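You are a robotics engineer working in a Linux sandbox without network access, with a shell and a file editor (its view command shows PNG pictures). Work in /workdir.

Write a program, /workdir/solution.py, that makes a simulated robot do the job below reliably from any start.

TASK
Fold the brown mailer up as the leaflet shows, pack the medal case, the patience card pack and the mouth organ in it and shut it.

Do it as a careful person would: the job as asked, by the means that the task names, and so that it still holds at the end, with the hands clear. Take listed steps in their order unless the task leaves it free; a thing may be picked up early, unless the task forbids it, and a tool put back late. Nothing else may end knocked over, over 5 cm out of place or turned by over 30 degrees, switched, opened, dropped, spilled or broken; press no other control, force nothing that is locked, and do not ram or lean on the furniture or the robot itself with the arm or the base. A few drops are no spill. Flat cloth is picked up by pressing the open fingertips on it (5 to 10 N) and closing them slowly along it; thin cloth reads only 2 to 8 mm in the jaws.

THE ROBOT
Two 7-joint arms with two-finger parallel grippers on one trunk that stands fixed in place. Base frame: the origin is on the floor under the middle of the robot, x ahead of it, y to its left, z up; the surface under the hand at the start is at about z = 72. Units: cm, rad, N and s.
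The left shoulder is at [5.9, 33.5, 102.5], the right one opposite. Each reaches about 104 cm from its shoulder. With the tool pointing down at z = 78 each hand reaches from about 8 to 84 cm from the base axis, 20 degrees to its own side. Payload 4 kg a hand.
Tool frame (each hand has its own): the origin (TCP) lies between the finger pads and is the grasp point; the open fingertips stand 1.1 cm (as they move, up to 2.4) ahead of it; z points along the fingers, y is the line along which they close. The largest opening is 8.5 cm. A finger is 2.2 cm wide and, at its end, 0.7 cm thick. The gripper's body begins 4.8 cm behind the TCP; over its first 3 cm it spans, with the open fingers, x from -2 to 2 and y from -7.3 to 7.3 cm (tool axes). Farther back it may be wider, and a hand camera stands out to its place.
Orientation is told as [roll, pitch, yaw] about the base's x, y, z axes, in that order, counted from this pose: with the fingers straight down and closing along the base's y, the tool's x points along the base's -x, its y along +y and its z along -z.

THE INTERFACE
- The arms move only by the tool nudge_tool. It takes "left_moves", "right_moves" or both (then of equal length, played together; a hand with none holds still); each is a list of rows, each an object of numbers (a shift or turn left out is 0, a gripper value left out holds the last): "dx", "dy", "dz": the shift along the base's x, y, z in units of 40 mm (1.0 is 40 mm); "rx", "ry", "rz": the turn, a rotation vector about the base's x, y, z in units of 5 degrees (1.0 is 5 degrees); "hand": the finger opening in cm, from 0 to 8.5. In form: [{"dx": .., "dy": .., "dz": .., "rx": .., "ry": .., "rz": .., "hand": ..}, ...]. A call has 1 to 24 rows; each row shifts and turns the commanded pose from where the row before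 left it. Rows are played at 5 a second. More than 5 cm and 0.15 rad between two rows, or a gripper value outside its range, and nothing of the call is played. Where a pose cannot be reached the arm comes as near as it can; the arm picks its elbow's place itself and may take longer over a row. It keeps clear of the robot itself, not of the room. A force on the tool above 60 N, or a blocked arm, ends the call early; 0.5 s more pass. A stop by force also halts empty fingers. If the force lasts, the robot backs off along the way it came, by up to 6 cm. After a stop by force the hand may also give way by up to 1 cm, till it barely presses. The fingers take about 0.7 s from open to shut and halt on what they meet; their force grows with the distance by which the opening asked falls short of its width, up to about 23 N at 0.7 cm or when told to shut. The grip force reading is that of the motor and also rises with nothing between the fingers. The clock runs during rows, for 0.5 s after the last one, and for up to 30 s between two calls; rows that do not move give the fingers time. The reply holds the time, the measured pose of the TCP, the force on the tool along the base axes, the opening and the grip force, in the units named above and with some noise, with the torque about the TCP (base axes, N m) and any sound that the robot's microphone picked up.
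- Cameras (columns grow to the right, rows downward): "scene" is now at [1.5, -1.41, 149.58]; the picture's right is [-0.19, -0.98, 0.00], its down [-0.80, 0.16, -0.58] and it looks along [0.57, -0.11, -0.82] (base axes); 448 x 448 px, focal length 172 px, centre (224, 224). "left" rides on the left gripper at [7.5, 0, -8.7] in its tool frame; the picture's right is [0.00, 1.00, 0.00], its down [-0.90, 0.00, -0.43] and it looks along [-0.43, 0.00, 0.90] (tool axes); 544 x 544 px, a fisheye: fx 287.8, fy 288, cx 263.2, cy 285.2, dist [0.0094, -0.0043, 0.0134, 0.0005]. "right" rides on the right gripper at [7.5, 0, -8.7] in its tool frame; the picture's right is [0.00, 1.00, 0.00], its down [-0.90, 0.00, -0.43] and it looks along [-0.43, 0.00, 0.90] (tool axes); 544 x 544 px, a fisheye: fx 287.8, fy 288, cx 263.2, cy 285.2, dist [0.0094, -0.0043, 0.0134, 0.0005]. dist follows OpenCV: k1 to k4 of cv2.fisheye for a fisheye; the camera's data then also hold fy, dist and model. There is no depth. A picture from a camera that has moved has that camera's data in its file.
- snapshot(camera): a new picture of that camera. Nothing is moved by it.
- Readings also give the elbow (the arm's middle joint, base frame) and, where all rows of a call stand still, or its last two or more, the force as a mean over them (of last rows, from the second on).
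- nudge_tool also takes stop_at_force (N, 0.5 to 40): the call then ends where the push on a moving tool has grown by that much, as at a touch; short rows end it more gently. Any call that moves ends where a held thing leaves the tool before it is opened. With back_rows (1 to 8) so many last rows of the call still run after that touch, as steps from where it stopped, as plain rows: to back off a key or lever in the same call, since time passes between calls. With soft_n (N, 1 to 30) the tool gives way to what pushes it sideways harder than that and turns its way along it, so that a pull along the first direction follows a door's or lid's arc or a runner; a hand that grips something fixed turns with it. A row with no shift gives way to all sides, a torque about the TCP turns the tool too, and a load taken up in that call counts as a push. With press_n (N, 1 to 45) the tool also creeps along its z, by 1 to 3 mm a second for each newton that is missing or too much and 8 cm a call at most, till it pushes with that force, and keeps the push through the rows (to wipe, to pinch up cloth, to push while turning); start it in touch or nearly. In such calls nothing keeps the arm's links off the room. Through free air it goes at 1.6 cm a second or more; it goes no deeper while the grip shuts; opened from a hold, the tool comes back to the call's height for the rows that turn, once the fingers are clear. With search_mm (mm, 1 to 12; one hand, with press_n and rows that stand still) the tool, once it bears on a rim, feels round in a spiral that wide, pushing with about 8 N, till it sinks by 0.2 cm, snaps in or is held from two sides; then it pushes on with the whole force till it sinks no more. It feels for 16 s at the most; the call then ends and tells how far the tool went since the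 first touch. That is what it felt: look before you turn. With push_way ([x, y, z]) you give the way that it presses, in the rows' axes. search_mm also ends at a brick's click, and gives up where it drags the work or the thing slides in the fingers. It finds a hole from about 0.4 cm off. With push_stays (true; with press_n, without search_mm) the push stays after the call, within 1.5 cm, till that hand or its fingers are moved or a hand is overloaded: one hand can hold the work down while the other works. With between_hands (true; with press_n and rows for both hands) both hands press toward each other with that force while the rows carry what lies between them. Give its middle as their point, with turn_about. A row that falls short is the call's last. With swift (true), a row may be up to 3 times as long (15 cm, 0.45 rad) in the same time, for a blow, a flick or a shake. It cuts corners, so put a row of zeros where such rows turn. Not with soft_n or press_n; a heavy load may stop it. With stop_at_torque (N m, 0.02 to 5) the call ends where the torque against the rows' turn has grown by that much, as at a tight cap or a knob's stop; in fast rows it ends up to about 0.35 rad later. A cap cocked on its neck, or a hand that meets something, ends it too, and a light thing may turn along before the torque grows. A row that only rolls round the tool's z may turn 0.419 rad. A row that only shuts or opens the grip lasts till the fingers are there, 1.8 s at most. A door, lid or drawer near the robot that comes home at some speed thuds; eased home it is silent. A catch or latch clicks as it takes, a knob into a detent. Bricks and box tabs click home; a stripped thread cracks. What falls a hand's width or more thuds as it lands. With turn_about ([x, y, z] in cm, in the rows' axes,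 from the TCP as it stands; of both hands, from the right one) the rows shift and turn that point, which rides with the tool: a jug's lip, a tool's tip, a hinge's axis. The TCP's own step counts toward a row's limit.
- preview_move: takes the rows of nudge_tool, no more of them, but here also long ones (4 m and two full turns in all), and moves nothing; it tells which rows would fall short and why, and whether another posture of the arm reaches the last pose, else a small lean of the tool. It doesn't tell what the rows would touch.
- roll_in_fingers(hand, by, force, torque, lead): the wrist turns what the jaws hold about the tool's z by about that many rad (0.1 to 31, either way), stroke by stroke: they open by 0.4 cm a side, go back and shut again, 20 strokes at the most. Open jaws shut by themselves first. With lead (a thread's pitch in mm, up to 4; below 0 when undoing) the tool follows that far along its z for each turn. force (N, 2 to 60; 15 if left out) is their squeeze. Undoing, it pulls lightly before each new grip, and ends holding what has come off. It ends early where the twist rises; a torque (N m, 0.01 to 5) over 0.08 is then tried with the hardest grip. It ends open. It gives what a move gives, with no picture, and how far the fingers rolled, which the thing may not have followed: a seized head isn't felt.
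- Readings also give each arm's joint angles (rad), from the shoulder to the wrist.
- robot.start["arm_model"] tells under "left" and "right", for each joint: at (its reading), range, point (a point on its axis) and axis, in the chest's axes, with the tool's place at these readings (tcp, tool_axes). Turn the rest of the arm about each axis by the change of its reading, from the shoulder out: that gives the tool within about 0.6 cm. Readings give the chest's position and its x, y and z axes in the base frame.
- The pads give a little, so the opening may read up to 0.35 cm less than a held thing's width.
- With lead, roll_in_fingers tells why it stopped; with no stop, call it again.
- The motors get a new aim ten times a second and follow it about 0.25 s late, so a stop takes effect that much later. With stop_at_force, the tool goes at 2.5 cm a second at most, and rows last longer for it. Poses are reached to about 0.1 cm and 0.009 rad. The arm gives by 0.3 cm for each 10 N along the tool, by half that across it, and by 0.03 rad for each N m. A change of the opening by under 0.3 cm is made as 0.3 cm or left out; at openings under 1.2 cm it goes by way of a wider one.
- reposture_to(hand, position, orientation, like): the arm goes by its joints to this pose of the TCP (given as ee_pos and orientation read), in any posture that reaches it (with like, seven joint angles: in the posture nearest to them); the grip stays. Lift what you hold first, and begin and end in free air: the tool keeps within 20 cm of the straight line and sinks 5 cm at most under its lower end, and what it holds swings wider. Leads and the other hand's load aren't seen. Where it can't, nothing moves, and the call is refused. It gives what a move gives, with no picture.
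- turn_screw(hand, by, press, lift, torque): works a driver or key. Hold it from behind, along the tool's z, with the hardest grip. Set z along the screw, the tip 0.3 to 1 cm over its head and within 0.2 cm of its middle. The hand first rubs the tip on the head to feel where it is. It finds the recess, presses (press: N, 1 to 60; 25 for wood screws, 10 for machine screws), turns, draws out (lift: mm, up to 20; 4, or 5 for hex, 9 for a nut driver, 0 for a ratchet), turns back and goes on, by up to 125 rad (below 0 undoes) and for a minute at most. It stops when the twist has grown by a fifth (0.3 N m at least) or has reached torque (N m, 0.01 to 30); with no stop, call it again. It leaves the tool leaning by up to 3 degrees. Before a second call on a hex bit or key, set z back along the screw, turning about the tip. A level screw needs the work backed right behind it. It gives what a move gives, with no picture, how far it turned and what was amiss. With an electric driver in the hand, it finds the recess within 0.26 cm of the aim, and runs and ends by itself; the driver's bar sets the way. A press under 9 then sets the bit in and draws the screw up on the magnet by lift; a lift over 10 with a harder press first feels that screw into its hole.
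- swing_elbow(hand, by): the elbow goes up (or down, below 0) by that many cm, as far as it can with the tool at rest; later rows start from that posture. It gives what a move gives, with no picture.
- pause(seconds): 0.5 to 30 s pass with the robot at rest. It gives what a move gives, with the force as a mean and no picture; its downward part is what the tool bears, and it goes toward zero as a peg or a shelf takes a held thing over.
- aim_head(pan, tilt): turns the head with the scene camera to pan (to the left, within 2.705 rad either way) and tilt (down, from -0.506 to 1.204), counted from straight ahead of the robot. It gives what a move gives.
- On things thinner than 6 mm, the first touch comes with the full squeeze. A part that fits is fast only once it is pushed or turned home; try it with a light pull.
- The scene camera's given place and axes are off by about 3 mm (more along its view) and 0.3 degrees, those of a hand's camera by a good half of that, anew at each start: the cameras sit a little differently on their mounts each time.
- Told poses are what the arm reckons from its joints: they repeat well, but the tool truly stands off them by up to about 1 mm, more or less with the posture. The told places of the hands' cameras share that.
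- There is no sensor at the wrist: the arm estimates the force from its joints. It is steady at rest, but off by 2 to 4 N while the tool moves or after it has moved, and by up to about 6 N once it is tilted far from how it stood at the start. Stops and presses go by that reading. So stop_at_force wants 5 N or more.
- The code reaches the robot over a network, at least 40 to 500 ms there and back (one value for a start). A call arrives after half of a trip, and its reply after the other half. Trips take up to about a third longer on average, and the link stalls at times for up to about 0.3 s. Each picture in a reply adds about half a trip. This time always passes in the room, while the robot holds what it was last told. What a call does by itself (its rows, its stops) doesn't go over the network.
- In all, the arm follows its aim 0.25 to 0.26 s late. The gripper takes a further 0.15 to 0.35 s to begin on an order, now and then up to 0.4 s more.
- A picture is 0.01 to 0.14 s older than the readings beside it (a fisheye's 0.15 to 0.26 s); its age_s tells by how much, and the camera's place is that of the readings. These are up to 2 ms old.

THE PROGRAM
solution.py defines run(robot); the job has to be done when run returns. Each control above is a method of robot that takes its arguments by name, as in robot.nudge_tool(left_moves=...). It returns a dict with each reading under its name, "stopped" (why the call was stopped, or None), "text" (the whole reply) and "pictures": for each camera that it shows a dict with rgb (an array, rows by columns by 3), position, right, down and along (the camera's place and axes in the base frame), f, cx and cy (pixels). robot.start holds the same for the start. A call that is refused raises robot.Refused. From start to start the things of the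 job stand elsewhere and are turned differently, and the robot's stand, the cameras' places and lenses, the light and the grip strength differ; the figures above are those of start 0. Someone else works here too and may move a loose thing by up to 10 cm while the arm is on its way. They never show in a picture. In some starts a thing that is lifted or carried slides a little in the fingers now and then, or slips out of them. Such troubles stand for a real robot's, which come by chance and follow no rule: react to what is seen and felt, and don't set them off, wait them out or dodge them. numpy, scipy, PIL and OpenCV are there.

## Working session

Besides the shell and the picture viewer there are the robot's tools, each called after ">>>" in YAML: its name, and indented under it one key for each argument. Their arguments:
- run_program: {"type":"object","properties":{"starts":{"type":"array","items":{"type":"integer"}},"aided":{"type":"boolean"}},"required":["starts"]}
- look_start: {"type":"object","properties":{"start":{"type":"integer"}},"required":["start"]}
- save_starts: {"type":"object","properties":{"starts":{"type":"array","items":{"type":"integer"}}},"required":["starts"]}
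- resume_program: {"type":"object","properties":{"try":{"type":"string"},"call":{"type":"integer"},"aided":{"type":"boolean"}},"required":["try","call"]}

Start 0 reads:
time: 0.0
left_ee_pos: [49.97, 21.44, 96.99]
left_orientation: [0.0, 0.0, 0.002]
left_force: [0.0, 0.0, 0.0]
left_ft_torque: [0.0, 0.0, 0.0]
left_finger_gap: 8.51
left_finger_force: 0.1
left_joint angles: [-0.138, 0.483, -0.593, 1.573, 0.286, 1.175, 2.625]
left_elbow: [24.99, 36.29, 139.89]
right_ee_pos: [55.3, -29.59, 96.11]
right_orientation: [0.0, 0.0, 0.0]
right_force: [0.0, 0.0, 0.0]
right_ft_torque: [0.0, 0.0, 0.0]
right_finger_gap: 8.51
right_finger_force: 0.0
right_joint angles: [-0.529, 0.787, -1.154, 1.436, 0.721, 1.381, 2.494]
right_elbow: [30.89, -48.61, 132.58]
chest position: [-0.02, -0.01, 102.48]
chest axes: [[1.0, -0.0004, 0.0], [0.0004, 1.0, 0.0], [0.0, 0.0, 1.0]]
head pan, tilt: [-0.195, 0.955]
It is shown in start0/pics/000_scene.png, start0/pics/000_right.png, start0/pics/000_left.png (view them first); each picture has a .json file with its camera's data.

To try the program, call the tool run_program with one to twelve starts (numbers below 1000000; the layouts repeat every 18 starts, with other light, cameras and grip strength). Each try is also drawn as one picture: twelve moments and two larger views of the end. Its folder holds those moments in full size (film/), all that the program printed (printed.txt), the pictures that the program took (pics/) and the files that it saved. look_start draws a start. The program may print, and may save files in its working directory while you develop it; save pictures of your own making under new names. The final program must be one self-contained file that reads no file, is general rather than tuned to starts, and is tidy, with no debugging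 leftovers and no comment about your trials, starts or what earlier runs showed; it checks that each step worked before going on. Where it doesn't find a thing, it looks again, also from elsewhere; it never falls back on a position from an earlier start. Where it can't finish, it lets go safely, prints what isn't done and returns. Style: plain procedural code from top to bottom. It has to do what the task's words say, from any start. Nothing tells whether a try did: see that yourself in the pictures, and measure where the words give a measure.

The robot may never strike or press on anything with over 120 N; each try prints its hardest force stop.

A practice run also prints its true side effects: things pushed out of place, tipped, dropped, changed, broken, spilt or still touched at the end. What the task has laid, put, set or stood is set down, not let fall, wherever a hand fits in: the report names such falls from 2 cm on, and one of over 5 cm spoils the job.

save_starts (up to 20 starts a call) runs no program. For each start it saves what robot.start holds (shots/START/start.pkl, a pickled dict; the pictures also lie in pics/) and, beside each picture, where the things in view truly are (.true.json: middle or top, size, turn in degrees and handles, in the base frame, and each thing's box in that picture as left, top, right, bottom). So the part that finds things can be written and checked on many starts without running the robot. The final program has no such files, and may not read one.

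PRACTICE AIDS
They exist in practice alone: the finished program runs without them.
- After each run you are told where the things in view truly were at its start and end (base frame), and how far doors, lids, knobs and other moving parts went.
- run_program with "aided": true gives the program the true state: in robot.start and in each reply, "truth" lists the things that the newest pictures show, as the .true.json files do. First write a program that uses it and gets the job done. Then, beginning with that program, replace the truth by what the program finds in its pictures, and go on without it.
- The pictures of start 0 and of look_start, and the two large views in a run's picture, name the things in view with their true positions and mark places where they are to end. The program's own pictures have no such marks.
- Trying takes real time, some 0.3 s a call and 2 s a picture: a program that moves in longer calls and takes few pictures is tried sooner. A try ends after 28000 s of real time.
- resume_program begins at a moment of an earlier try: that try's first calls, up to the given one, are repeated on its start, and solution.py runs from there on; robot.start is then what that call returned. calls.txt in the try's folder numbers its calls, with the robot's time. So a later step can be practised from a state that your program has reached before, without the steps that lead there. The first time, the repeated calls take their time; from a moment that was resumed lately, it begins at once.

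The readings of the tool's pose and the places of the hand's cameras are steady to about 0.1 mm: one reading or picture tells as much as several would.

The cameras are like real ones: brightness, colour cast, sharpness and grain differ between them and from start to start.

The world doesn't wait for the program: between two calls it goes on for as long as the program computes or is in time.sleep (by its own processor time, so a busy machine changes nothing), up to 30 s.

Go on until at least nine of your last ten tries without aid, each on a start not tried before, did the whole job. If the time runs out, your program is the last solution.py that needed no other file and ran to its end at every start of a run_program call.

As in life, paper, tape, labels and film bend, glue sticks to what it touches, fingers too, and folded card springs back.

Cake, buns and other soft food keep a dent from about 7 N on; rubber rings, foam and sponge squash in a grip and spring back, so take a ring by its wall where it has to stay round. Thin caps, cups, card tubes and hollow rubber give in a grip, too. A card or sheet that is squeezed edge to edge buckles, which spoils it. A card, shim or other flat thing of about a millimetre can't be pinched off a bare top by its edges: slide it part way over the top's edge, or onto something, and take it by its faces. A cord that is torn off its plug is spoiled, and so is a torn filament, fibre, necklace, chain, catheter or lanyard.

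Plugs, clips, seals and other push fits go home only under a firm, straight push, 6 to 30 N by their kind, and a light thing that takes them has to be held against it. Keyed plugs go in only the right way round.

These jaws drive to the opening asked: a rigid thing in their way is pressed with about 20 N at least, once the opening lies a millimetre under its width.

```bash
cd /workdir; ls -laR . | head -50; cat start0/pics/*.json; nproc; free -g; python3 -c "import cv2, numpy, scipy; print(cv2.__version__, numpy.__version__, scipy.__version__)"; python3 --version
```

```text
.:
total 16
drwxr-xr-x  4 agent agent 4096 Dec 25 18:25 .
drwxr-xr-x 22 root  root  4096 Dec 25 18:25 ..
drwxr-xr-x  2 agent agent 4096 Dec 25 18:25 pics
drwxr-xr-x  3 agent agent 4096 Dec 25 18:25 start0

./pics:
total 8
drwxr-xr-x 2 agent agent 4096 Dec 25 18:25 .
drwxr-xr-x 4 agent agent 4096 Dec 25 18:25 ..

./start0:
total 12
drwxr-xr-x 3 agent agent 4096 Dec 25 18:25 .
drwxr-xr-x 4 agent agent 4096 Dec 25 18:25 ..
drwxr-xr-x 2 agent agent 4096 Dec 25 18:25 pics

./start0/pics:
total 1080
drwxr-xr-x 2 agent agent   4096 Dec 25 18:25 .
drwxr-xr-x 3 agent agent   4096 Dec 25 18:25 ..
-rw-r--r-- 1 agent agent    269 Jan  1  1970 000_left.json
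-rw-r--r-- 1 agent agent 359950 Jan  1  1970 000_left.png
-rw-r--r-- 1 agent agent    270 Jan  1  1970 000_right.json
-rw-r--r-- 1 agent agent 392350 Jan  1  1970 000_right.png
-rw-r--r-- 1 agent agent    195 Jan  1  1970 000_scene.json
-rw-r--r-- 1 agent agent 329948 Jan  1  1970 000_scene.png
{"position": [42.53, 21.42, 105.69], "right": [-0.0013, 1.0, 0.0008], "down": [0.9021, 0.0008, 0.4316], "along": [0.4316, 0.0012, -0.9021], "f": 287.8, "cx": 263.2, "cy": 285.2, "fy": 288.0, "dist": [0.0094, -0.0043, 0.0134, 0.0005], "model": "fisheye", "age_s": 0.249}{"position": [47.76, -29.58, 104.86], "right": [0.0014, 1.0, -0.0009], "down": [0.902, -0.0008, 0.4317], "along": [0.4317, -0.0014, -0.902], "f": 287.8, "cx": 263.2, "cy": 285.2, "fy": 288.0, "dist": [0.0094, -0.0043, 0.0134, 0.0005], "model": "fisheye", "age_s": 0.186}{"position": [1.5, -1.41, 149.58], "right": [-0.1945, -0.9809, 0.0], "down": [-0.8003, 0.1587, -0.5783], "along": [0.5672, -0.1125, -0.8159], "f": 172.5, "cx": 224.0, "cy": 224.0, "age_s": 0.035}2
               total        used        free      shared  buff/cache   available
Mem:               3           0           3           0           0           3
Swap:              0           0           0
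4.12.0 2.3.5 1.16.1
Python 3.13.15
```

View /workdir/start0/pics/000_scene.png

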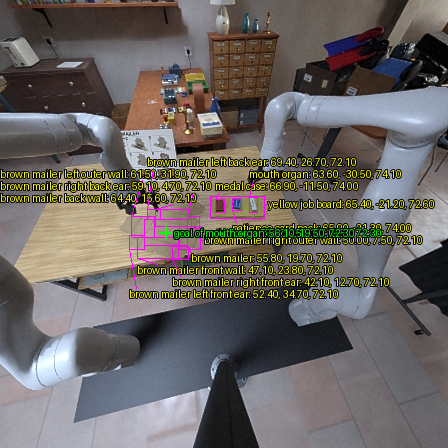

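View /workdir/start0/pics/000_right.png

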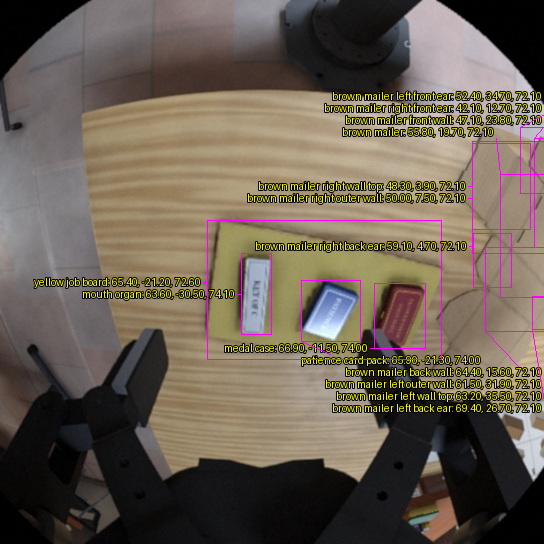

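View /workdir/start0/pics/000_left.png

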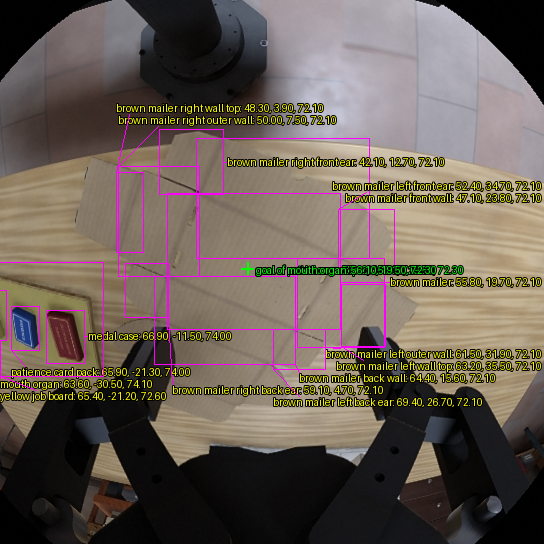

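>>> save_starts:
  starts: [0,1,2,3,4,5,6,7,8,9,10,11,12,13,14,15,16,17]

```text
shots/0: start.pkl, pics/000_scene.true.json, pics/000_right.true.json, pics/000_left.true.json
shots/1: start.pkl, pics/000_scene.true.json, pics/000_right.true.json, pics/000_left.true.json
shots/2: start.pkl, pics/000_scene.true.json, pics/000_right.true.json, pics/000_left.true.json
shots/3: start.pkl, pics/000_scene.true.json, pics/000_right.true.json, pics/000_left.true.json
shots/4: start.pkl, pics/000_scene.true.json, pics/000_right.true.json, pics/000_left.true.json
shots/5: start.pkl, pics/000_scene.true.json, pics/000_right.true.json, pics/000_left.true.json
shots/6: start.pkl, pics/000_scene.true.json, pics/000_right.true.json, pics/000_left.true.json
shots/7: start.pkl, pics/000_scene.true.json, pics/000_right.true.json, pics/000_left.true.json
shots/8: start.pkl, pics/000_scene.true.json, pics/000_right.true.json, pics/000_left.true.json
shots/9: start.pkl, pics/000_scene.true.json, pics/000_right.true.json, pics/000_left.true.json
shots/10: start.pkl, pics/000_scene.true.json, pics/000_right.true.json, pics/000_left.true.json
shots/11: start.pkl, pics/000_scene.true.json, pics/000_right.true.json, pics/000_left.true.json
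shots/12: start.pkl, pics/000_scene.true.json, pics/000_right.true.json, pics/000_left.true.json
shots/13: start.pkl, pics/000_scene.true.json, pics/000_right.true.json, pics/000_left.true.json
shots/14: start.pkl, pics/000_scene.true.json, pics/000_right.true.json, pics/000_left.true.json
shots/15: start.pkl, pics/000_scene.true.json, pics/000_right.true.json, pics/000_left.true.json
shots/16: start.pkl, pics/000_scene.true.json, pics/000_right.true.json, pics/000_left.true.json
shots/17: start.pkl, pics/000_scene.true.json, pics/000_right.true.json, pics/000_left.true.json
```

```bash
cd /workdir; ls shots/0 shots/0/pics; cat shots/0/pics/000_left.true.json; echo; cat shots/0/pics/000_scene.true.json; echo; python3 -c "
import pickle
d=pickle.load(open('shots/0/start.pkl','rb'))
for k,v in d.items():
    if k=='pictures':
        for c,p in v.items(): print(c,{a:(b if a!='rgb' else b.shape) for a,b in p.items()})
    else: print(k,repr(v))
"
```

```text
shots/0:
pics
start.pkl

shots/0/pics:
000_left.json
000_left.png
000_left.true.json
000_right.json
000_right.png
000_right.true.json
000_scene.json
000_scene.png
000_scene.true.json
{"time_s": 0.0, "things": [{"name": "brown mailer", "centre": [55.8, 19.7, 72.1], "size": [19.6, 11.8, 0.3], "yaw": -115.0, "tilt": 0, "foot_top_z": [72.0, 72.3], "box": [167, 193, 340, 329]}, {"name": "medal case", "centre": [66.9, -11.5, 74.0], "size": [9.0, 5.0, 1.7], "yaw": -7.0, "tilt": 0, "foot_top_z": [73.2, 74.9], "box": [46, 310, 84, 363]}, {"name": "brown mailer inside", "top": [56.1, 19.5, 72.3], "size": [15.2, 9.1], "yaw": -115.0}, {"name": "patience card pack", "centre": [65.9, -21.3, 74.0], "size": [6.8, 4.7, 1.7], "yaw": -21.0, "tilt": 0, "foot_top_z": [73.2, 74.9], "box": [11, 306, 39, 350]}, {"name": "mouth organ", "centre":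 [63.6, -30.5, 74.1], "size": [10.0, 2.7, 1.9], "yaw": -5.0, "tilt": 0, "foot_top_z": [73.2, 75.1], "box": [-23, 290, 6, 340]}, {"name": "brown mailer front wall", "centre": [47.1, 23.8, 72.1], "moves": "turns", "axis": [0.43, 0.9, 0.0], "pivot": [50.4, 22.2, 72.1], "now": 0.0, "shut_open": [90.0, 0.0], "box": [196, 138, 369, 258]}, {"name": "yellow job board", "centre": [65.4, -21.2, 72.6], "size": [16.0, 30.0, 1.2], "yaw": -11.0, "tilt": 0, "foot_top_z": [72.0, 73.2], "box": [-31, 262, 103, 376]}, {"name": "brown mailer right front ear", "centre": [42.1, 12.7, 72.1], "handles": [[41.5, 10.7, 72.1]], "moves": "turns", "axis": [-0.9, 0.43, 0.0], "pivot": [43.0, 15.2, 72.1], "now": -0.0, "shut_open": [90.0, 0.0], "box": [159, 129, 223, 194]}, {"name": "brown mailer left front ear", "centre": [52.4, 34.7, 72.1], "handles": [[53.6, 36.4, 72.1]], "moves": "turns", "axis": [0.9, -0.43, 0.0], "pivot": [51.1, 32.4, 72.1], "now": -0.0, "shut_open": [90.0, 0.0], "box": [338, 209, 394, 272]}, {"name": "brown mailer right outer wall", "centre": [50.0, 7.5, 72.1], "moves": "turns", "axis": [-0.9, 0.43, 0.0], "pivot": [51.6, 10.8, 72.1], "now": -0.0, "shut_open": [90.0, 0.0], "box": [118, 166, 199, 276]}, {"name": "brown mailer back wall", "centre": [64.4, 15.6, 72.1], "moves": "turns", "axis": [-0.43, -0.9, 0.0], "pivot": [61.1, 17.2, 72.1], "now": -0.0, "shut_open": [90.0, 0.0], "box": [154, 276, 295, 364]}, {"name": "brown mailer left outer wall", "centre": [61.5, 31.9, 72.1], "moves": "turns", "axis": [0.9, -0.43, 0.0], "pivot": [59.9, 28.6, 72.1], "now": -0.0, "shut_open": [90.0, 0.0], "box": [297, 258, 384, 347]}, {"name": "brown mailer right wall top", "centre": [48.3, 3.9, 72.1], "moves": "turns", "axis": [-0.9, 0.43, 0.0], "pivot": [48.4, 4.2, 72.1], "now": 0.0, "shut_open":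 [90.0, 0.0], "box": [116, 172, 143, 252]}, {"name": "brown mailer right back ear", "centre": [59.1, 4.7, 72.1], "handles": [[57.9, 3.0, 72.1]], "moves": "turns", "axis": [-0.9, 0.43, 0.0], "pivot": [60.4, 7.0, 72.1], "now": 0.0, "shut_open": [90.0, 0.0], "box": [125, 263, 168, 317]}, {"name": "brown mailer left wall top", "centre": [63.2, 35.5, 72.1], "moves": "turns", "axis": [0.9, -0.43, 0.0], "pivot": [63.1, 35.2, 72.1], "now": 0.0, "shut_open": [90.0, 0.0], "box": [341, 284, 385, 346]}, {"name": "brown mailer left back ear", "centre": [69.4, 26.7, 72.1], "handles": [[70.0, 28.7, 72.1]], "moves": "turns", "axis": [0.9, -0.43, 0.0], "pivot": [68.5, 24.2, 72.1], "now": 0.0, "shut_open": [90.0, 0.0], "box": [273, 329, 325, 369]}]}
{"time_s": 0.0, "things": [{"name": "brown mailer", "centre": [55.8, 19.7, 72.1], "size": [19.6, 11.8, 0.3], "yaw": -115.0, "tilt": 0, "foot_top_z": [72.0, 72.3], "box": [144, 219, 187, 245]}, {"name": "medal case", "centre": [66.9, -11.5, 74.0], "size": [9.0, 5.0, 1.7], "yaw": -7.0, "tilt": 0, "foot_top_z": [73.2, 74.9], "box": [215, 199, 224, 212]}, {"name": "brown mailer inside", "top": [56.1, 19.5, 72.3], "size": [15.2, 9.1], "yaw": -115.0}, {"name": "patience card pack", "centre": [65.9, -21.3, 74.0], "size": [6.8, 4.7, 1.7], "yaw": -21.0, "tilt": 0, "foot_top_z": [73.2, 74.9], "box": [232, 198, 241, 210]}, {"name": "mouth organ", "centre": [63.6, -30.5, 74.1], "size": [10.0, 2.7, 1.9], "yaw": -5.0, "tilt": 0, "foot_top_z": [73.2, 75.1], "box": [249, 197, 257, 212]}, {"name": "brown mailer front wall", "centre": [47.1, 23.8, 72.1], "moves": "turns", "axis": [0.43, 0.9, 0.0], "pivot": [50.4, 22.2, 72.1], "now": 0.0, "shut_open": [90.0, 0.0], "box": [137, 237, 178, 258]}, {"name": "yellow job board", "centre": [65.4, -21.2, 72.6], "size": [16.0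, 30.0, 1.2], "yaw": -11.0, "tilt": 0, "foot_top_z": [72.0, 73.2], "box": [210, 196, 264, 218]}, {"name": "brown mailer right front ear", "centre": [42.1, 12.7, 72.1], "handles": [[41.5, 10.7, 72.1]], "moves": "turns", "axis": [-0.9, 0.43, 0.0], "pivot": [43.0, 15.2, 72.1], "now": -0.0, "shut_open": [90.0, 0.0], "box": [172, 246, 188, 259]}, {"name": "brown mailer left front ear", "centre": [52.4, 34.7, 72.1], "handles": [[53.6, 36.4, 72.1]], "moves": "turns", "axis": [0.9, -0.43, 0.0], "pivot": [51.1, 32.4, 72.1], "now": -0.0, "shut_open": [90.0, 0.0], "box": [129, 235, 144, 249]}, {"name": "brown mailer right outer wall", "centre": [50.0, 7.5, 72.1], "moves": "turns", "axis": [-0.9, 0.43, 0.0], "pivot": [51.6, 10.8, 72.1], "now": -0.0, "shut_open": [90.0, 0.0], "box": [179, 226, 200, 249]}, {"name": "brown mailer back wall", "centre": [64.4, 15.6, 72.1], "moves": "turns", "axis": [-0.43, -0.9, 0.0], "pivot": [61.1, 17.2, 72.1], "now": -0.0, "shut_open": [90.0, 0.0], "box": [155, 209, 191, 226]}, {"name": "brown mailer left outer wall", "centre": [61.5, 31.9, 72.1], "moves": "turns", "axis": [0.9, -0.43, 0.0], "pivot": [59.9, 28.6, 72.1], "now": -0.0, "shut_open": [90.0, 0.0], "box": [131, 216, 154, 237]}, {"name": "brown mailer right wall top", "centre": [48.3, 3.9, 72.1], "moves": "turns", "axis": [-0.9, 0.43, 0.0], "pivot": [48.4, 4.2, 72.1], "now": 0.0, "shut_open": [90.0, 0.0]}, {"name": "brown mailer right back ear", "centre": [59.1, 4.7, 72.1], "handles": [[57.9, 3.0, 72.1]], "moves": "turns", "axis": [-0.9, 0.43, 0.0], "pivot": [60.4, 7.0, 72.1], "now": 0.0, "shut_open": [90.0, 0.0], "box": [187, 216, 199, 228]}, {"name": "brown mailer left wall top", "centre": [63.2, 35.5, 72.1], "moves": "turns", "axis": [0.9, -0.43, 0.0], "pivot": [63.1, 35.2, 72.1], "now": 0.0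, "shut_open": [90.0, 0.0]}, {"name": "brown mailer left back ear", "centre": [69.4, 26.7, 72.1], "handles": [[70.0, 28.7, 72.1]], "moves": "turns", "axis": [0.9, -0.43, 0.0], "pivot": [68.5, 24.2, 72.1], "now": 0.0, "shut_open": [90.0, 0.0], "box": [147, 209, 160, 219]}]}
stopped None
text 'time: 0.0\nleft_ee_pos: [49.97, 21.44, 96.99]\nleft_orientation: [0.0, 0.0, 0.002]\nleft_force: [0.0, 0.0, 0.0]\nleft_ft_torque: [0.0, 0.0, 0.0]\nleft_finger_gap: 8.51\nleft_finger_force: 0.1\nleft_joint angles: [-0.138, 0.483, -0.593, 1.573, 0.286, 1.175, 2.625]\nleft_elbow: [24.99, 36.29, 139.89]\nright_ee_pos: [55.3, -29.59, 96.11]\nright_orientation: [0.0, 0.0, 0.0]\nright_force: [0.0, 0.0, 0.0]\nright_ft_torque: [0.0, 0.0, 0.0]\nright_finger_gap: 8.51\nright_finger_force: 0.0\nright_joint angles: [-0.529, 0.787, -1.154, 1.436, 0.721, 1.381, 2.494]\nright_elbow: [30.89, -48.61, 132.58]\nchest position: [-0.02, -0.01, 102.48]\nchest axes: [[1.0, -0.0004, 0.0], [0.0004, 1.0, 0.0], [0.0, 0.0, 1.0]]\nhead pan, tilt: [-0.195, 0.955]'
time 0.0
left_ee_pos [49.97, 21.44, 96.99]
left_orientation [0.0, 0.0, 0.002]
left_force [0.0, 0.0, 0.0]
left_ft_torque [0.0, 0.0, 0.0]
left_finger_gap 8.51
left_finger_force 0.1
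left_joint angles [-0.138, 0.483, -0.593, 1.573, 0.286, 1.175, 2.625]
left_elbow [24.99, 36.29, 139.89]
right_ee_pos [55.3, -29.59, 96.11]
right_orientation [0.0, 0.0, 0.0]
right_force [0.0, 0.0, 0.0]
right_ft_torque [0.0, 0.0, 0.0]
right_finger_gap 8.51
right_finger_force 0.0
right_joint angles [-0.529, 0.787, -1.154, 1.436, 0.721, 1.381, 2.494]
right_elbow [30.89, -48.61, 132.58]
chest position [-0.02, -0.01, 102.48]
chest axes [[1.0, -0.0004, 0.0], [0.0004, 1.0, 0.0], [0.0, 0.0, 1.0]]
head pan, tilt [-0.195, 0.955]
scene {'position': array([  1.5 ,  -1.41, 149.58]), 'right': array([-0.1945, -0.9809,  0.    ]), 'down': array([-0.8003,  0.1587, -0.5783]), 'along': array([ 0.5672, -0.1125, -0.8159]), 'f': 172.5, 'cx': 224.0, 'cy': 224.0, 'age_s': 0.035, 'rgb': (448, 448, 3)}
right {'position': array([ 47.76, -29.58, 104.86]), 'right': array([ 1.4e-03,  1.0e+00, -9.0e-04]), 'down': array([ 9.020e-01, -8.000e-04,  4.317e-01]), 'along': array([ 0.4317, -0.0014, -0.902 ]), 'f': 287.8, 'cx': 263.2, 'cy': 285.2, 'fy': 288.0, 'dist': array([ 0.0094, -0.0043,  0.0134,  0.0005]), 'model': 'fisheye', 'age_s': 0.186, 'rgb': (544, 544, 3)}
left {'position': array([ 42.53,  21.42, 105.69]), 'right': array([-1.3e-03,  1.0e+00,  8.0e-04]), 'down': array([9.021e-01, 8.000e-04, 4.316e-01]), 'along': array([ 0.4316,  0.0012, -0.9021]), 'f': 287.8, 'cx': 263.2, 'cy': 285.2, 'fy': 288.0, 'dist': array([ 0.0094, -0.0043,  0.0134,  0.0005]), 'model': 'fisheye', 'age_s': 0.249, 'rgb': (544, 544, 3)}
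arm_model {'left': {'at': [-0.13771, 0.48328, -0.59394, 1.57184, 0.28676, 1.17443, 2.62463], 'range': [[-3.05433, 3.05433], [-2.19911, 2.19911], [-3.05433, 3.05433], [0.03491, 2.53073], [-3.05433, 3.05433], [-2.04204, 2.04204], [-3.05433, 3.05433]], 'point': [[6.0, 33.0, -12.84], [5.93, 33.53, 0.0], [15.52, 35.51, 18.63], [24.97, 36.28, 37.42], [41.47, 26.26, 29.54], [49.97, 21.44, 25.45], [49.97, 21.44, 8.71]], 'axis': [[0.0, 0.0, -1.0], [-0.1373, 0.9905, 0.0], [0.4603, 0.0638, 0.8855], [0.377, 0.889, -0.2601], [0.8032, -0.4536, -0.3861], [0.492, 0.8706, 0.0009], [0.0004, 0.0008, -1.0]], 'slides': [False, False, False, False, False, False, False], 'tcp': [49.97, 21.45, -5.5], 'tool_axes': [[-1.0, -0.0025, -0.0004], [-0.0025, 1.0, 0.0008], [0.0004, 0.0008, -1.0]]}, 'right': {'at': [-0.52901, 0.78662, -1.15436, 1.43676, 0.72082, 1.37986, 2.49425], 'range': [[-3.05433, 3.05433], [-2.19911, 2.19911], [-3.05433, 3.05433], [0.03491, 2.53073], [-3.05433, 3.05433], [-2.04204, 2.04204], [-3.05433, 3.05433]], 'point': [[6.0, -33.0, -12.84], [5.73, -33.46, 0.0], [18.27, -41.53, 14.86], [30.9, -48.62, 30.13], [47.01, -35.85, 26.59], [55.29, -29.57, 24.58], [55.3, -29.56, 7.84]], 'axis': [[0.0, 0.0, 1.0], [0.5047, 0.8633, 0.0], [-0.6112, 0.3573, -0.7062], [-0.3534, 0.6752, 0.6475], [-0.7835, -0.5918, 0.1895], [-0.6028, 0.7979, -0.0007], [-0.0007, 0.0004, 1.0]], 'slides': [False, False, False, False, False, False, False], 'tcp': [55.31, -29.57, -6.37], 'tool_axes': [[-1.0, 0.0003, -0.0007], [0.0003, 1.0, -0.0004], [0.0007, -0.0004, -1.0]]}}
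```

```bash
cd /workdir; python3 -c "
import pickle, numpy as np, cv2
ims=[]
for s in range(18):
    d=pickle.load(open(f'shots/{s}/start.pkl','rb'))
    im=d['pictures']['scene']['rgb'][100:330,0:400]
    im=cv2.resize(im,None,fx=1.2,fy=1.2)
    cv2.putText(im,str(s),(5,20),0,0.7,(255,255,0),2)
    ims.append(im)
ims+= [np.zeros_like(ims[0])]*2
M=np.vstack([np.hstack(ims[i*4:i*4+4]) for i in range(5)])
cv2.imwrite('pics/all_scene.png',M[:,:,::-1])
"
```

```text
(no output)
```

View /workdir/pics/all_scene.png

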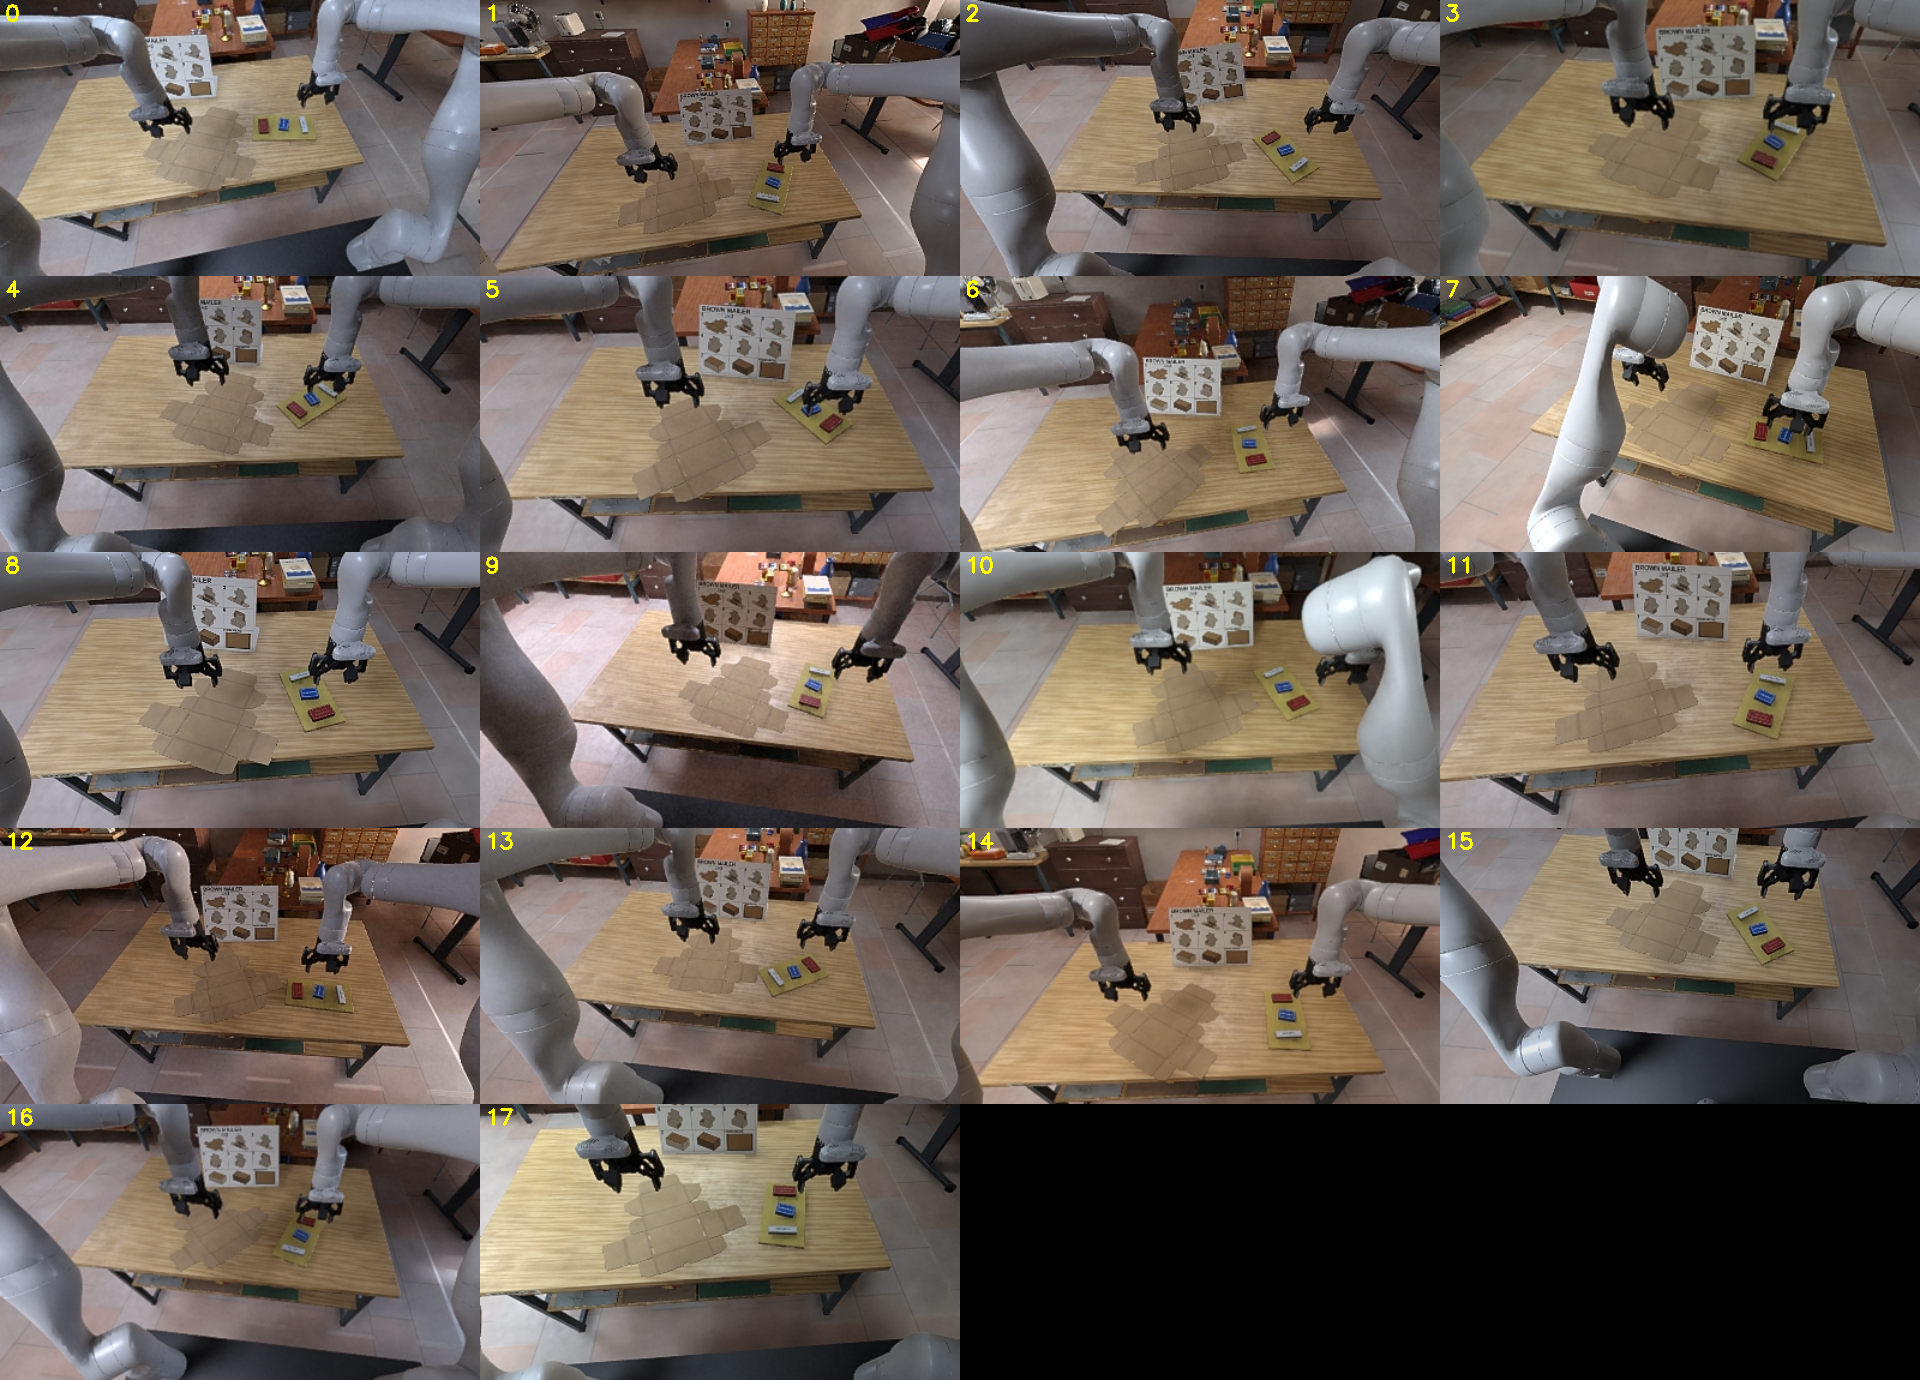

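```bash
cd /workdir; cat > tab.py <<'E'
import json, pickle, numpy as np
for s in range(18):
    T={}
    for c in ['scene','left','right']:
        for t in json.load(open(f'shots/{s}/pics/000_{c}.true.json'))['things']: T[t['name']]=t
    d=pickle.load(open(f'shots/{s}/start.pkl','rb'))
    m=T['brown mailer']
    print(s,'mailer',m['centre'],m['size'],m['yaw'],'L',d['left_ee_pos'],'R',d['right_ee_pos'],d['chest position'])
    for n in ['medal case','patience card pack','mouth organ','yellow job board']:
        t=T.get(n)
        if t: print('     ',n,t['centre'],t['size'],t['yaw'])
    print('   others',[ (n,T[n].get('centre')) for n in T if not n.startswith('brown mailer') and n not in ['medal case','patience card pack','mouth organ','yellow job board']])
import collections
acc=collections.defaultdict(list)
for s in range(18):
    T={}
    for c in ['scene','left','right']:
        for t in json.load(open(f'shots/{s}/pics/000_{c}.true.json'))['things']: T[t['name']]=t
    m=T['brown mailer']; a=np.radians(m['yaw']+90); R=np.array([[np.cos(a),-np.sin(a),0],[np.sin(a),np.cos(a),0],[0,0,1]])
    for n,t in T.items():
        if n.startswith('brown mailer '):
            for k in ['centre','pivot','top']:
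                if k in t: acc[n,k].append(R.T@(np.array(t[k])-m['centre']))
            if 'handles' in t: acc[n,'handle'].append(R.T@(np.array(t['handles'][0])-m['centre']))
            if 'axis' in t: acc[n,'axis'].append(R.T@(np.array(t['axis'])))
            if 'shut_open' in t: acc[n,'so'].append(t['shut_open'])
            if 'size' in t: acc[n,'size'].append(t['size'])
for k in sorted(acc): print(k,len(acc[k]),np.round(np.mean(acc[k],0),2),np.round(np.std(acc[k],0),2))
E
python3 tab.py
```

```text
0 mailer [55.8, 19.7, 72.1] [19.6, 11.8, 0.3] -115.0 L [49.97, 21.44, 96.99] R [55.3, -29.59, 96.11] [-0.02, -0.01, 102.48]
      medal case [66.9, -11.5, 74.0] [9.0, 5.0, 1.7] -7.0
      patience card pack [65.9, -21.3, 74.0] [6.8, 4.7, 1.7] -21.0
      mouth organ [63.6, -30.5, 74.1] [10.0, 2.7, 1.9] -5.0
      yellow job board [65.4, -21.2, 72.6] [16.0, 30.0, 1.2] -11.0
   others []
1 mailer [60.1, 22.2, 72.1] [19.6, 11.8, 0.3] -80.0 L [49.65, 22.16, 99.84] R [51.76, -25.2, 98.57] [0.01, -0.02, 102.47]
      medal case [70.7, -26.1, 74.0] [9.0, 5.0, 1.7] -113.0
      patience card pack [61.6, -22.4, 74.0] [6.8, 4.7, 1.7] -127.0
      mouth organ [53.4, -17.6, 74.1] [10.0, 2.7, 1.9] -111.0
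      yellow job board [61.8, -21.9, 72.6] [16.0, 30.0, 1.2] -117.0
   others []
2 mailer [56.1, 18.8, 72.1] [19.6, 11.8, 0.3] -73.0 L [51.13, 18.34, 98.92] R [52.31, -31.15, 98.27] [0.0, -0.0, 102.46]
      medal case [69.9, -18.7, 74.0] [9.0, 5.0, 1.7] -53.0
      patience card pack [62.2, -24.8, 74.0] [6.8, 4.7, 1.7] -67.0
      mouth organ [54.0, -29.6, 74.1] [10.0, 2.7, 1.9] -51.0
      yellow job board [61.9, -24.4, 72.6] [16.0, 30.0, 1.2] -57.0
   others []
3 mailer [62.5, 30.2, 72.1] [19.6, 11.8, 0.3] -104.0 L [49.36, 22.93, 103.28] R [52.8, -12.9, 102.42] [0.01, -0.01, 102.49]
      medal case [65.9, -10.9, 74.0] [9.0, 5.0, 1.7] 66.0
      patience card pack [75.0, -14.7, 74.0] [6.8, 4.7, 1.7] 52.0
      mouth organ [83.2, -19.6, 74.1] [10.0, 2.7, 1.9] 68.0
      yellow job board [74.8, -15.1, 72.6] [16.0, 30.0, 1.2] 62.0
   others []
4 mailer [59.3, 19.5, 72.1] [19.6, 11.8, 0.3] -110.0 L [51.94, 15.93, 102.48] R [50.24, -20.8, 99.26] [0.0, 0.02, 102.46]
      medal case [62.9, -16.1, 74.0] [9.0, 5.0, 1.7] 38.0
      patience card pack [69.1, -23.8, 74.0] [6.8, 4.7, 1.7] 24.0
      mouth organ [74.0, -31.9, 74.1] [10.0, 2.7, 1.9] 40.0
      yellow job board [68.7, -24.0, 72.6] [16.0, 30.0, 1.2] 34.0
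   others []
5 mailer [54.1, 14.7, 72.1] [19.6, 11.8, 0.3] -62.0 L [51.3, 17.92, 101.52] R [49.67, -22.0, 99.54] [0.01, -0.01, 102.47]
      medal case [66.9, -33.2, 74.0] [9.0, 5.0, 1.7] 130.0
      patience card pack [74.3, -26.7, 74.0] [6.8, 4.7, 1.7] 116.0
      mouth organ [82.2, -21.4, 74.1] [10.0, 2.7, 1.9] 132.0
   others []
6 mailer [56.1, 18.4, 72.1] [19.6, 11.8, 0.3] -53.0 L [51.78, 16.52, 98.36] R [55.75, -28.7, 97.82] [0.0, 0.0, 102.48]
      medal case [59.3, -23.2, 74.0] [9.0, 5.0, 1.7] 93.0
      patience card pack [69.2, -22.6, 74.0] [6.8, 4.7, 1.7] 79.0
      mouth organ [78.7, -23.3, 74.1] [10.0, 2.7, 1.9] 95.0
      yellow job board [69.2, -23.1, 72.6] [16.0, 30.0, 1.2] 89.0
   others []
7 mailer [57.0, 35.9, 72.1] [19.6, 11.8, 0.3] -101.0 L [53.62, 39.11, 98.72] R [45.51, -5.89, 101.97] [0.0, -0.01, 102.49]
      medal case [65.7, -0.3, 74.0] [9.0, 5.0, 1.7] 3.0
      patience card pack [66.5, -10.1, 74.0] [6.8, 4.7, 1.7] -11.0
      mouth organ [65.9, -19.6, 74.1] [10.0, 2.7, 1.9] 5.0
   others []
8 mailer [52.1, 16.7, 72.1] [19.6, 11.8, 0.3] -113.0 L [52.28, 14.71, 96.59] R [49.3, -22.94, 98.32] [0.01, -0.01, 102.49]
      medal case [55.5, -25.0, 74.0] [9.0, 5.0, 1.7] 106.0
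      patience card pack [64.9, -22.1, 74.0] [6.8, 4.7, 1.7] 92.0
      mouth organ [74.3, -20.6, 74.1] [10.0, 2.7, 1.9] 108.0
      yellow job board [65.0, -22.5, 72.6] [16.0, 30.0, 1.2] 102.0
   others []
9 mailer [56.6, 16.0, 72.1] [19.6, 11.8, 0.3] -105.0 L [49.23, 23.09, 103.6] R [48.93, -23.73, 103.66] [0.03, -0.0, 102.48]
      medal case [61.2, -18.1, 74.0] [9.0, 5.0, 1.7] 77.0
      patience card pack [70.9, -20.2, 74.0] [6.8, 4.7, 1.7] 63.0
      mouth organ [79.8, -23.5, 74.1] [10.0, 2.7, 1.9] 79.0
      yellow job board [70.7, -20.7, 72.6] [16.0, 30.0, 1.2] 73.0
   others []
10 mailer [57.8, 9.6, 72.1] [19.6, 11.8, 0.3] -71.0 L [52.26, 14.84, 103.04] R [51.3, -36.08, 96.98] [-0.01, -0.01, 102.5]
      medal case [61.2, -31.9, 74.0] [9.0, 5.0, 1.7] 115.0
      patience card pack [70.0, -27.6, 74.0] [6.8, 4.7, 1.7] 101.0
      mouth organ [79.1, -24.7, 74.1] [10.0, 2.7, 1.9] 117.0
      yellow job board [70.2, -28.1, 72.6] [16.0, 30.0, 1.2] 111.0
   others []
11 mailer [59.6, 22.3, 72.1] [19.6, 11.8, 0.3] -76.0 L [49.26, 23.03, 102.21] R [49.74, -21.88, 100.25] [0.01, -0.02, 102.48]
      medal case [50.8, -24.0, 74.0] [9.0, 5.0, 1.7] 66.0
      patience card pack [59.8, -27.9, 74.0] [6.8, 4.7, 1.7] 52.0
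      mouth organ [67.9, -32.9, 74.1] [10.0, 2.7, 1.9] 68.0
      yellow job board [59.6, -28.3, 72.6] [16.0, 30.0, 1.2] 62.0
   others []
12 mailer [60.1, 23.2, 72.1] [19.6, 11.8, 0.3] -67.0 L [52.11, 27.95, 102.42] R [52.51, -13.82, 98.32] [-0.0, 0.01, 102.49]
      medal case [62.0, -8.2, 74.0] [9.0, 5.0, 1.7] -1.0
      patience card pack [62.1, -18.0, 74.0] [6.8, 4.7, 1.7] -15.0
      mouth organ [60.9, -27.5, 74.1] [10.0, 2.7, 1.9] 1.0
      yellow job board [61.6, -18.0, 72.6] [16.0, 30.0, 1.2] -5.0
   others []
13 mailer [62.0, 27.9, 72.1] [19.6, 11.8, 0.3] -90.0 L [49.51, 22.28, 103.62] R [51.82, -16.32, 102.37] [-0.01, -0.01, 102.5]
      medal case [68.6, -22.4, 74.0] [9.0, 5.0, 1.7] -147.0
      patience card pack [63.1, -14.3, 74.0] [6.8, 4.7, 1.7] -161.0
      mouth organ [59.0, -5.7, 74.1] [10.0, 2.7, 1.9] -145.0
      yellow job board [63.6, -14.0, 72.6] [16.0, 30.0, 1.2] -151.0
   others []
14 mailer [56.9, 26.2, 72.1] [19.6, 11.8, 0.3] -122.0 L [55.3, 29.57, 96.45] R [52.81, -27.67, 98.47] [-0.01, 0.01, 102.48]
      medal case [73.8, -26.5, 74.0] [9.0, 5.0, 1.7] -91.0
      patience card pack [64.0, -26.5, 74.0] [6.8, 4.7, 1.7] -105.0
      mouth organ [54.5, -25.1, 74.1] [10.0, 2.7, 1.9] -89.0
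      yellow job board [64.0, -26.0, 72.6] [16.0, 30.0, 1.2] -95.0
   others []
15 mailer [60.6, 25.7, 72.1] [19.6, 11.8, 0.3] -106.0 L [53.36, 25.51, 99.58] R [51.94, -15.85, 103.39] [0.01, 0.02, 102.49]
      medal case [55.4, -21.7, 74.0] [9.0, 5.0, 1.7] 125.0
      patience card pack [63.3, -15.9, 74.0] [6.8, 4.7, 1.7] 111.0
      mouth organ [71.7, -11.4, 74.1] [10.0, 2.7, 1.9] 127.0
      yellow job board [63.6, -16.3, 72.6] [16.0, 30.0, 1.2] 121.0
   others []
16 mailer [62.6, 30.6, 72.1] [19.6, 11.8, 0.3] -43.0 L [46.69, 27.85, 102.14] R [53.56, -9.14, 97.05] [0.01, -0.0, 102.48]
      medal case [74.5, -9.0, 74.0] [9.0, 5.0, 1.7] -104.0
      patience card pack [64.9, -6.8, 74.0] [6.8, 4.7, 1.7] -118.0
      mouth organ [56.0, -3.3, 74.1] [10.0, 2.7, 1.9] -102.0
      yellow job board [65.1, -6.3, 72.6] [16.0, 30.0, 1.2] -108.0
   others []
17 mailer [57.9, 20.6, 72.1] [19.6, 11.8, 0.3] -71.0 L [49.5, 22.35, 103.81] R [49.5, -22.45, 100.68] [0.0, -0.01, 102.49]
      medal case [74.9, -20.5, 74.0] [9.0, 5.0, 1.7] -98.0
      patience card pack [65.1, -19.4, 74.0] [6.8, 4.7, 1.7] -112.0
      mouth organ [55.9, -17.0, 74.1] [10.0, 2.7, 1.9] -96.0
      yellow job board [65.2, -18.9, 72.6] [16.0, 30.0, 1.2] -102.0
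   others []
('brown mailer back wall', 'axis') 18 [ 0. -1.  0.] [0.01 0.   0.  ]
('brown mailer back wall', 'centre') 18 [9.55 0.   0.  ] [0.03 0.08 0.  ]
('brown mailer back wall', 'pivot') 18 [5.9 0.  0. ] [0.04 0.06 0.  ]
('brown mailer back wall', 'so') 18 [90.  0.] [0. 0.]
('brown mailer front wall', 'axis') 18 [-0.  1.  0.] [0.01 0.   0.  ]
('brown mailer front wall', 'centre') 18 [-9.52 -0.02  0.  ] [0.05 0.06 0.  ]
('brown mailer front wall', 'pivot') 18 [-5.9  -0.01  0.  ] [0.04 0.04 0.  ]
('brown mailer front wall', 'so') 18 [90.  0.] [0. 0.]
('brown mailer inside', 'size') 18 [15.2  9.1] [0. 0.]
('brown mailer inside', 'top') 18 [0.38 0.   0.2 ] [0.04 0.04 0.  ]
('brown mailer left back ear', 'axis') 15 [1. 0. 0.] [0.   0.01 0.  ]
('brown mailer left back ear', 'centre') 15 [ 9.4  12.14  0.  ] [0.09 0.07 0.  ]
('brown mailer left back ear', 'handle') 15 [ 9.01 14.18  0.  ] [0.08 0.07 0.  ]
('brown mailer left back ear', 'pivot') 15 [9.59 9.47 0.  ] [0.07 0.07 0.  ]
('brown mailer left back ear', 'so') 15 [90.  0.] [0. 0.]
('brown mailer left front ear', 'axis') 18 [1. 0. 0.] [0.   0.01 0.  ]
('brown mailer left front ear', 'centre') 18 [-9.42 12.13  0.  ] [0.08 0.05 0.  ]
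('brown mailer left front ear', 'handle') 18 [-9.04 14.18  0.  ] [0.09 0.04 0.  ]
('brown mailer left front ear', 'pivot') 18 [-9.64  9.47  0.  ] [0.07 0.05 0.  ]
('brown mailer left front ear', 'so') 18 [90.  0.] [0. 0.]
('brown mailer left inner wall', 'axis') 10 [1. 0. 0.] [0.   0.01 0.  ]
('brown mailer left inner wall', 'centre') 10 [-1.000e-02  2.141e+01  0.000e+00] [0.14 0.04 0.  ]
('brown mailer left inner wall', 'handle') 10 [-0.03 24.22  0.  ] [0.18 0.04 0.  ]
('brown mailer left inner wall', 'pivot') 10 [-0.02 17.81  0.  ] [0.12 0.04 0.  ]
('brown mailer left inner wall', 'so') 10 [90.  0.] [0. 0.]
('brown mailer left outer wall', 'axis') 18 [1. 0. 0.] [0.   0.01 0.  ]
('brown mailer left outer wall', 'centre') 18 [-1.00e-02  1.35e+01  0.00e+00] [0.1  0.03 0.  ]
('brown mailer left outer wall', 'pivot') 18 [-0.01  9.82  0.  ] [0.07 0.03 0.  ]
('brown mailer left outer wall', 'so') 18 [90.  0.] [0. 0.]
('brown mailer left wall top', 'axis') 16 [1. 0. 0.] [0.   0.01 0.  ]
('brown mailer left wall top', 'centre') 16 [-0.02 17.48  0.  ] [0.11 0.04 0.  ]
('brown mailer left wall top', 'pivot') 16 [ 0.   17.12  0.  ] [0.11 0.04 0.  ]
('brown mailer left wall top', 'so') 16 [90.  0.] [0. 0.]
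('brown mailer lid', 'axis') 2 [ 0.01 -1.    0.  ] [0.01 0.   0.  ]
('brown mailer lid', 'centre') 2 [18.96  0.04  0.  ] [0.08 0.11 0.  ]
('brown mailer lid', 'pivot') 2 [13.23  0.05  0.  ] [0.03 0.07 0.  ]
('brown mailer lid', 'so') 2 [90.  0.] [0. 0.]
('brown mailer right back ear', 'axis') 11 [-1. -0.  0.] [0.   0.01 0.  ]
('brown mailer right back ear', 'centre') 11 [  9.43 -12.12   0.  ] [0.09 0.08 0.  ]
('brown mailer right back ear', 'handle') 11 [  9.05 -14.17   0.  ] [0.1  0.06 0.  ]
('brown mailer right back ear', 'pivot') 11 [ 9.62 -9.48  0.  ] [0.07 0.08 0.  ]
('brown mailer right back ear', 'so') 11 [90.  0.] [0. 0.]
('brown mailer right front ear', 'axis') 18 [-1. -0.  0.] [0.   0.01 0.  ]
('brown mailer right front ear', 'centre') 18 [ -9.41 -12.16   0.  ] [0.07 0.06 0.  ]
('brown mailer right front ear', 'handle') 18 [ -9.01 -14.21   0.  ] [0.08 0.05 0.  ]
('brown mailer right front ear', 'pivot') 18 [-9.62 -9.5   0.  ] [0.06 0.07 0.  ]
('brown mailer right front ear', 'so') 18 [90.  0.] [0. 0.]
('brown mailer right inner wall', 'axis') 7 [-1. -0.  0.] [0.   0.01 0.  ]
('brown mailer right inner wall', 'centre') 7 [  0.09 -21.41   0.  ] [0.08 0.04 0.  ]
('brown mailer right inner wall', 'handle') 7 [  0.11 -24.25   0.  ] [0.1  0.05 0.  ]
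('brown mailer right inner wall', 'pivot') 7 [  0.07 -17.81   0.  ] [0.07 0.05 0.  ]
('brown mailer right inner wall', 'so') 7 [90.  0.] [0. 0.]
('brown mailer right outer wall', 'axis') 17 [-1. -0.  0.] [0.   0.01 0.  ]
('brown mailer right outer wall', 'centre') 17 [ 1.00e-02 -1.35e+01  0.00e+00] [0.09 0.03 0.  ]
('brown mailer right outer wall', 'pivot') 17 [-0.   -9.83  0.  ] [0.06 0.04 0.  ]
('brown mailer right outer wall', 'so') 17 [90.  0.] [0. 0.]
('brown mailer right wall top', 'axis') 14 [-1. -0.  0.] [0.   0.01 0.  ]
('brown mailer right wall top', 'centre') 14 [ 1.000e-02 -1.749e+01  0.000e+00] [0.1  0.04 0.  ]
('brown mailer right wall top', 'pivot') 14 [  0.02 -17.13   0.  ] [0.11 0.05 0.  ]
('brown mailer right wall top', 'so') 14 [90.  0.] [0. 0.]
```

>>> look_start:
  start: 5

```text
time: 0.0
left_ee_pos: [51.3, 17.92, 101.52]
left_orientation: [0.002, 0.0, -0.002]
left_force: [0.0, 0.0, 0.0]
left_ft_torque: [0.0, 0.0, 0.0]
left_finger_gap: 8.51
left_finger_force: 0.0
left_joint angles: [-0.133, 0.534, -0.756, 1.393, 0.367, 1.358, 2.513]
left_elbow: [26.8, 36.51, 138.89]
right_ee_pos: [49.67, -22.0, 99.54]
right_orientation: [0.0, 0.0, -0.002]
right_force: [0.0, 0.0, 0.0]
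right_ft_torque: [0.0, 0.0, 0.0]
right_finger_gap: 8.51
right_finger_force: 0.0
right_joint angles: [-0.33, 0.539, -0.916, 1.527, 0.436, 1.292, 2.499]
right_elbow: [25.71, -40.6, 138.89]
chest position: [0.01, -0.01, 102.47]
chest axes: [[1.0, -0.0004, 0.0], [0.0004, 1.0, 0.0], [0.0, 0.0, 1.0]]
head pan, tilt: [-0.021, 0.871]
pictures: runs/002_start5/pics/000_scene.png, runs/002_start5/pics/000_right.png, runs/002_start5/pics/000_left.png
```

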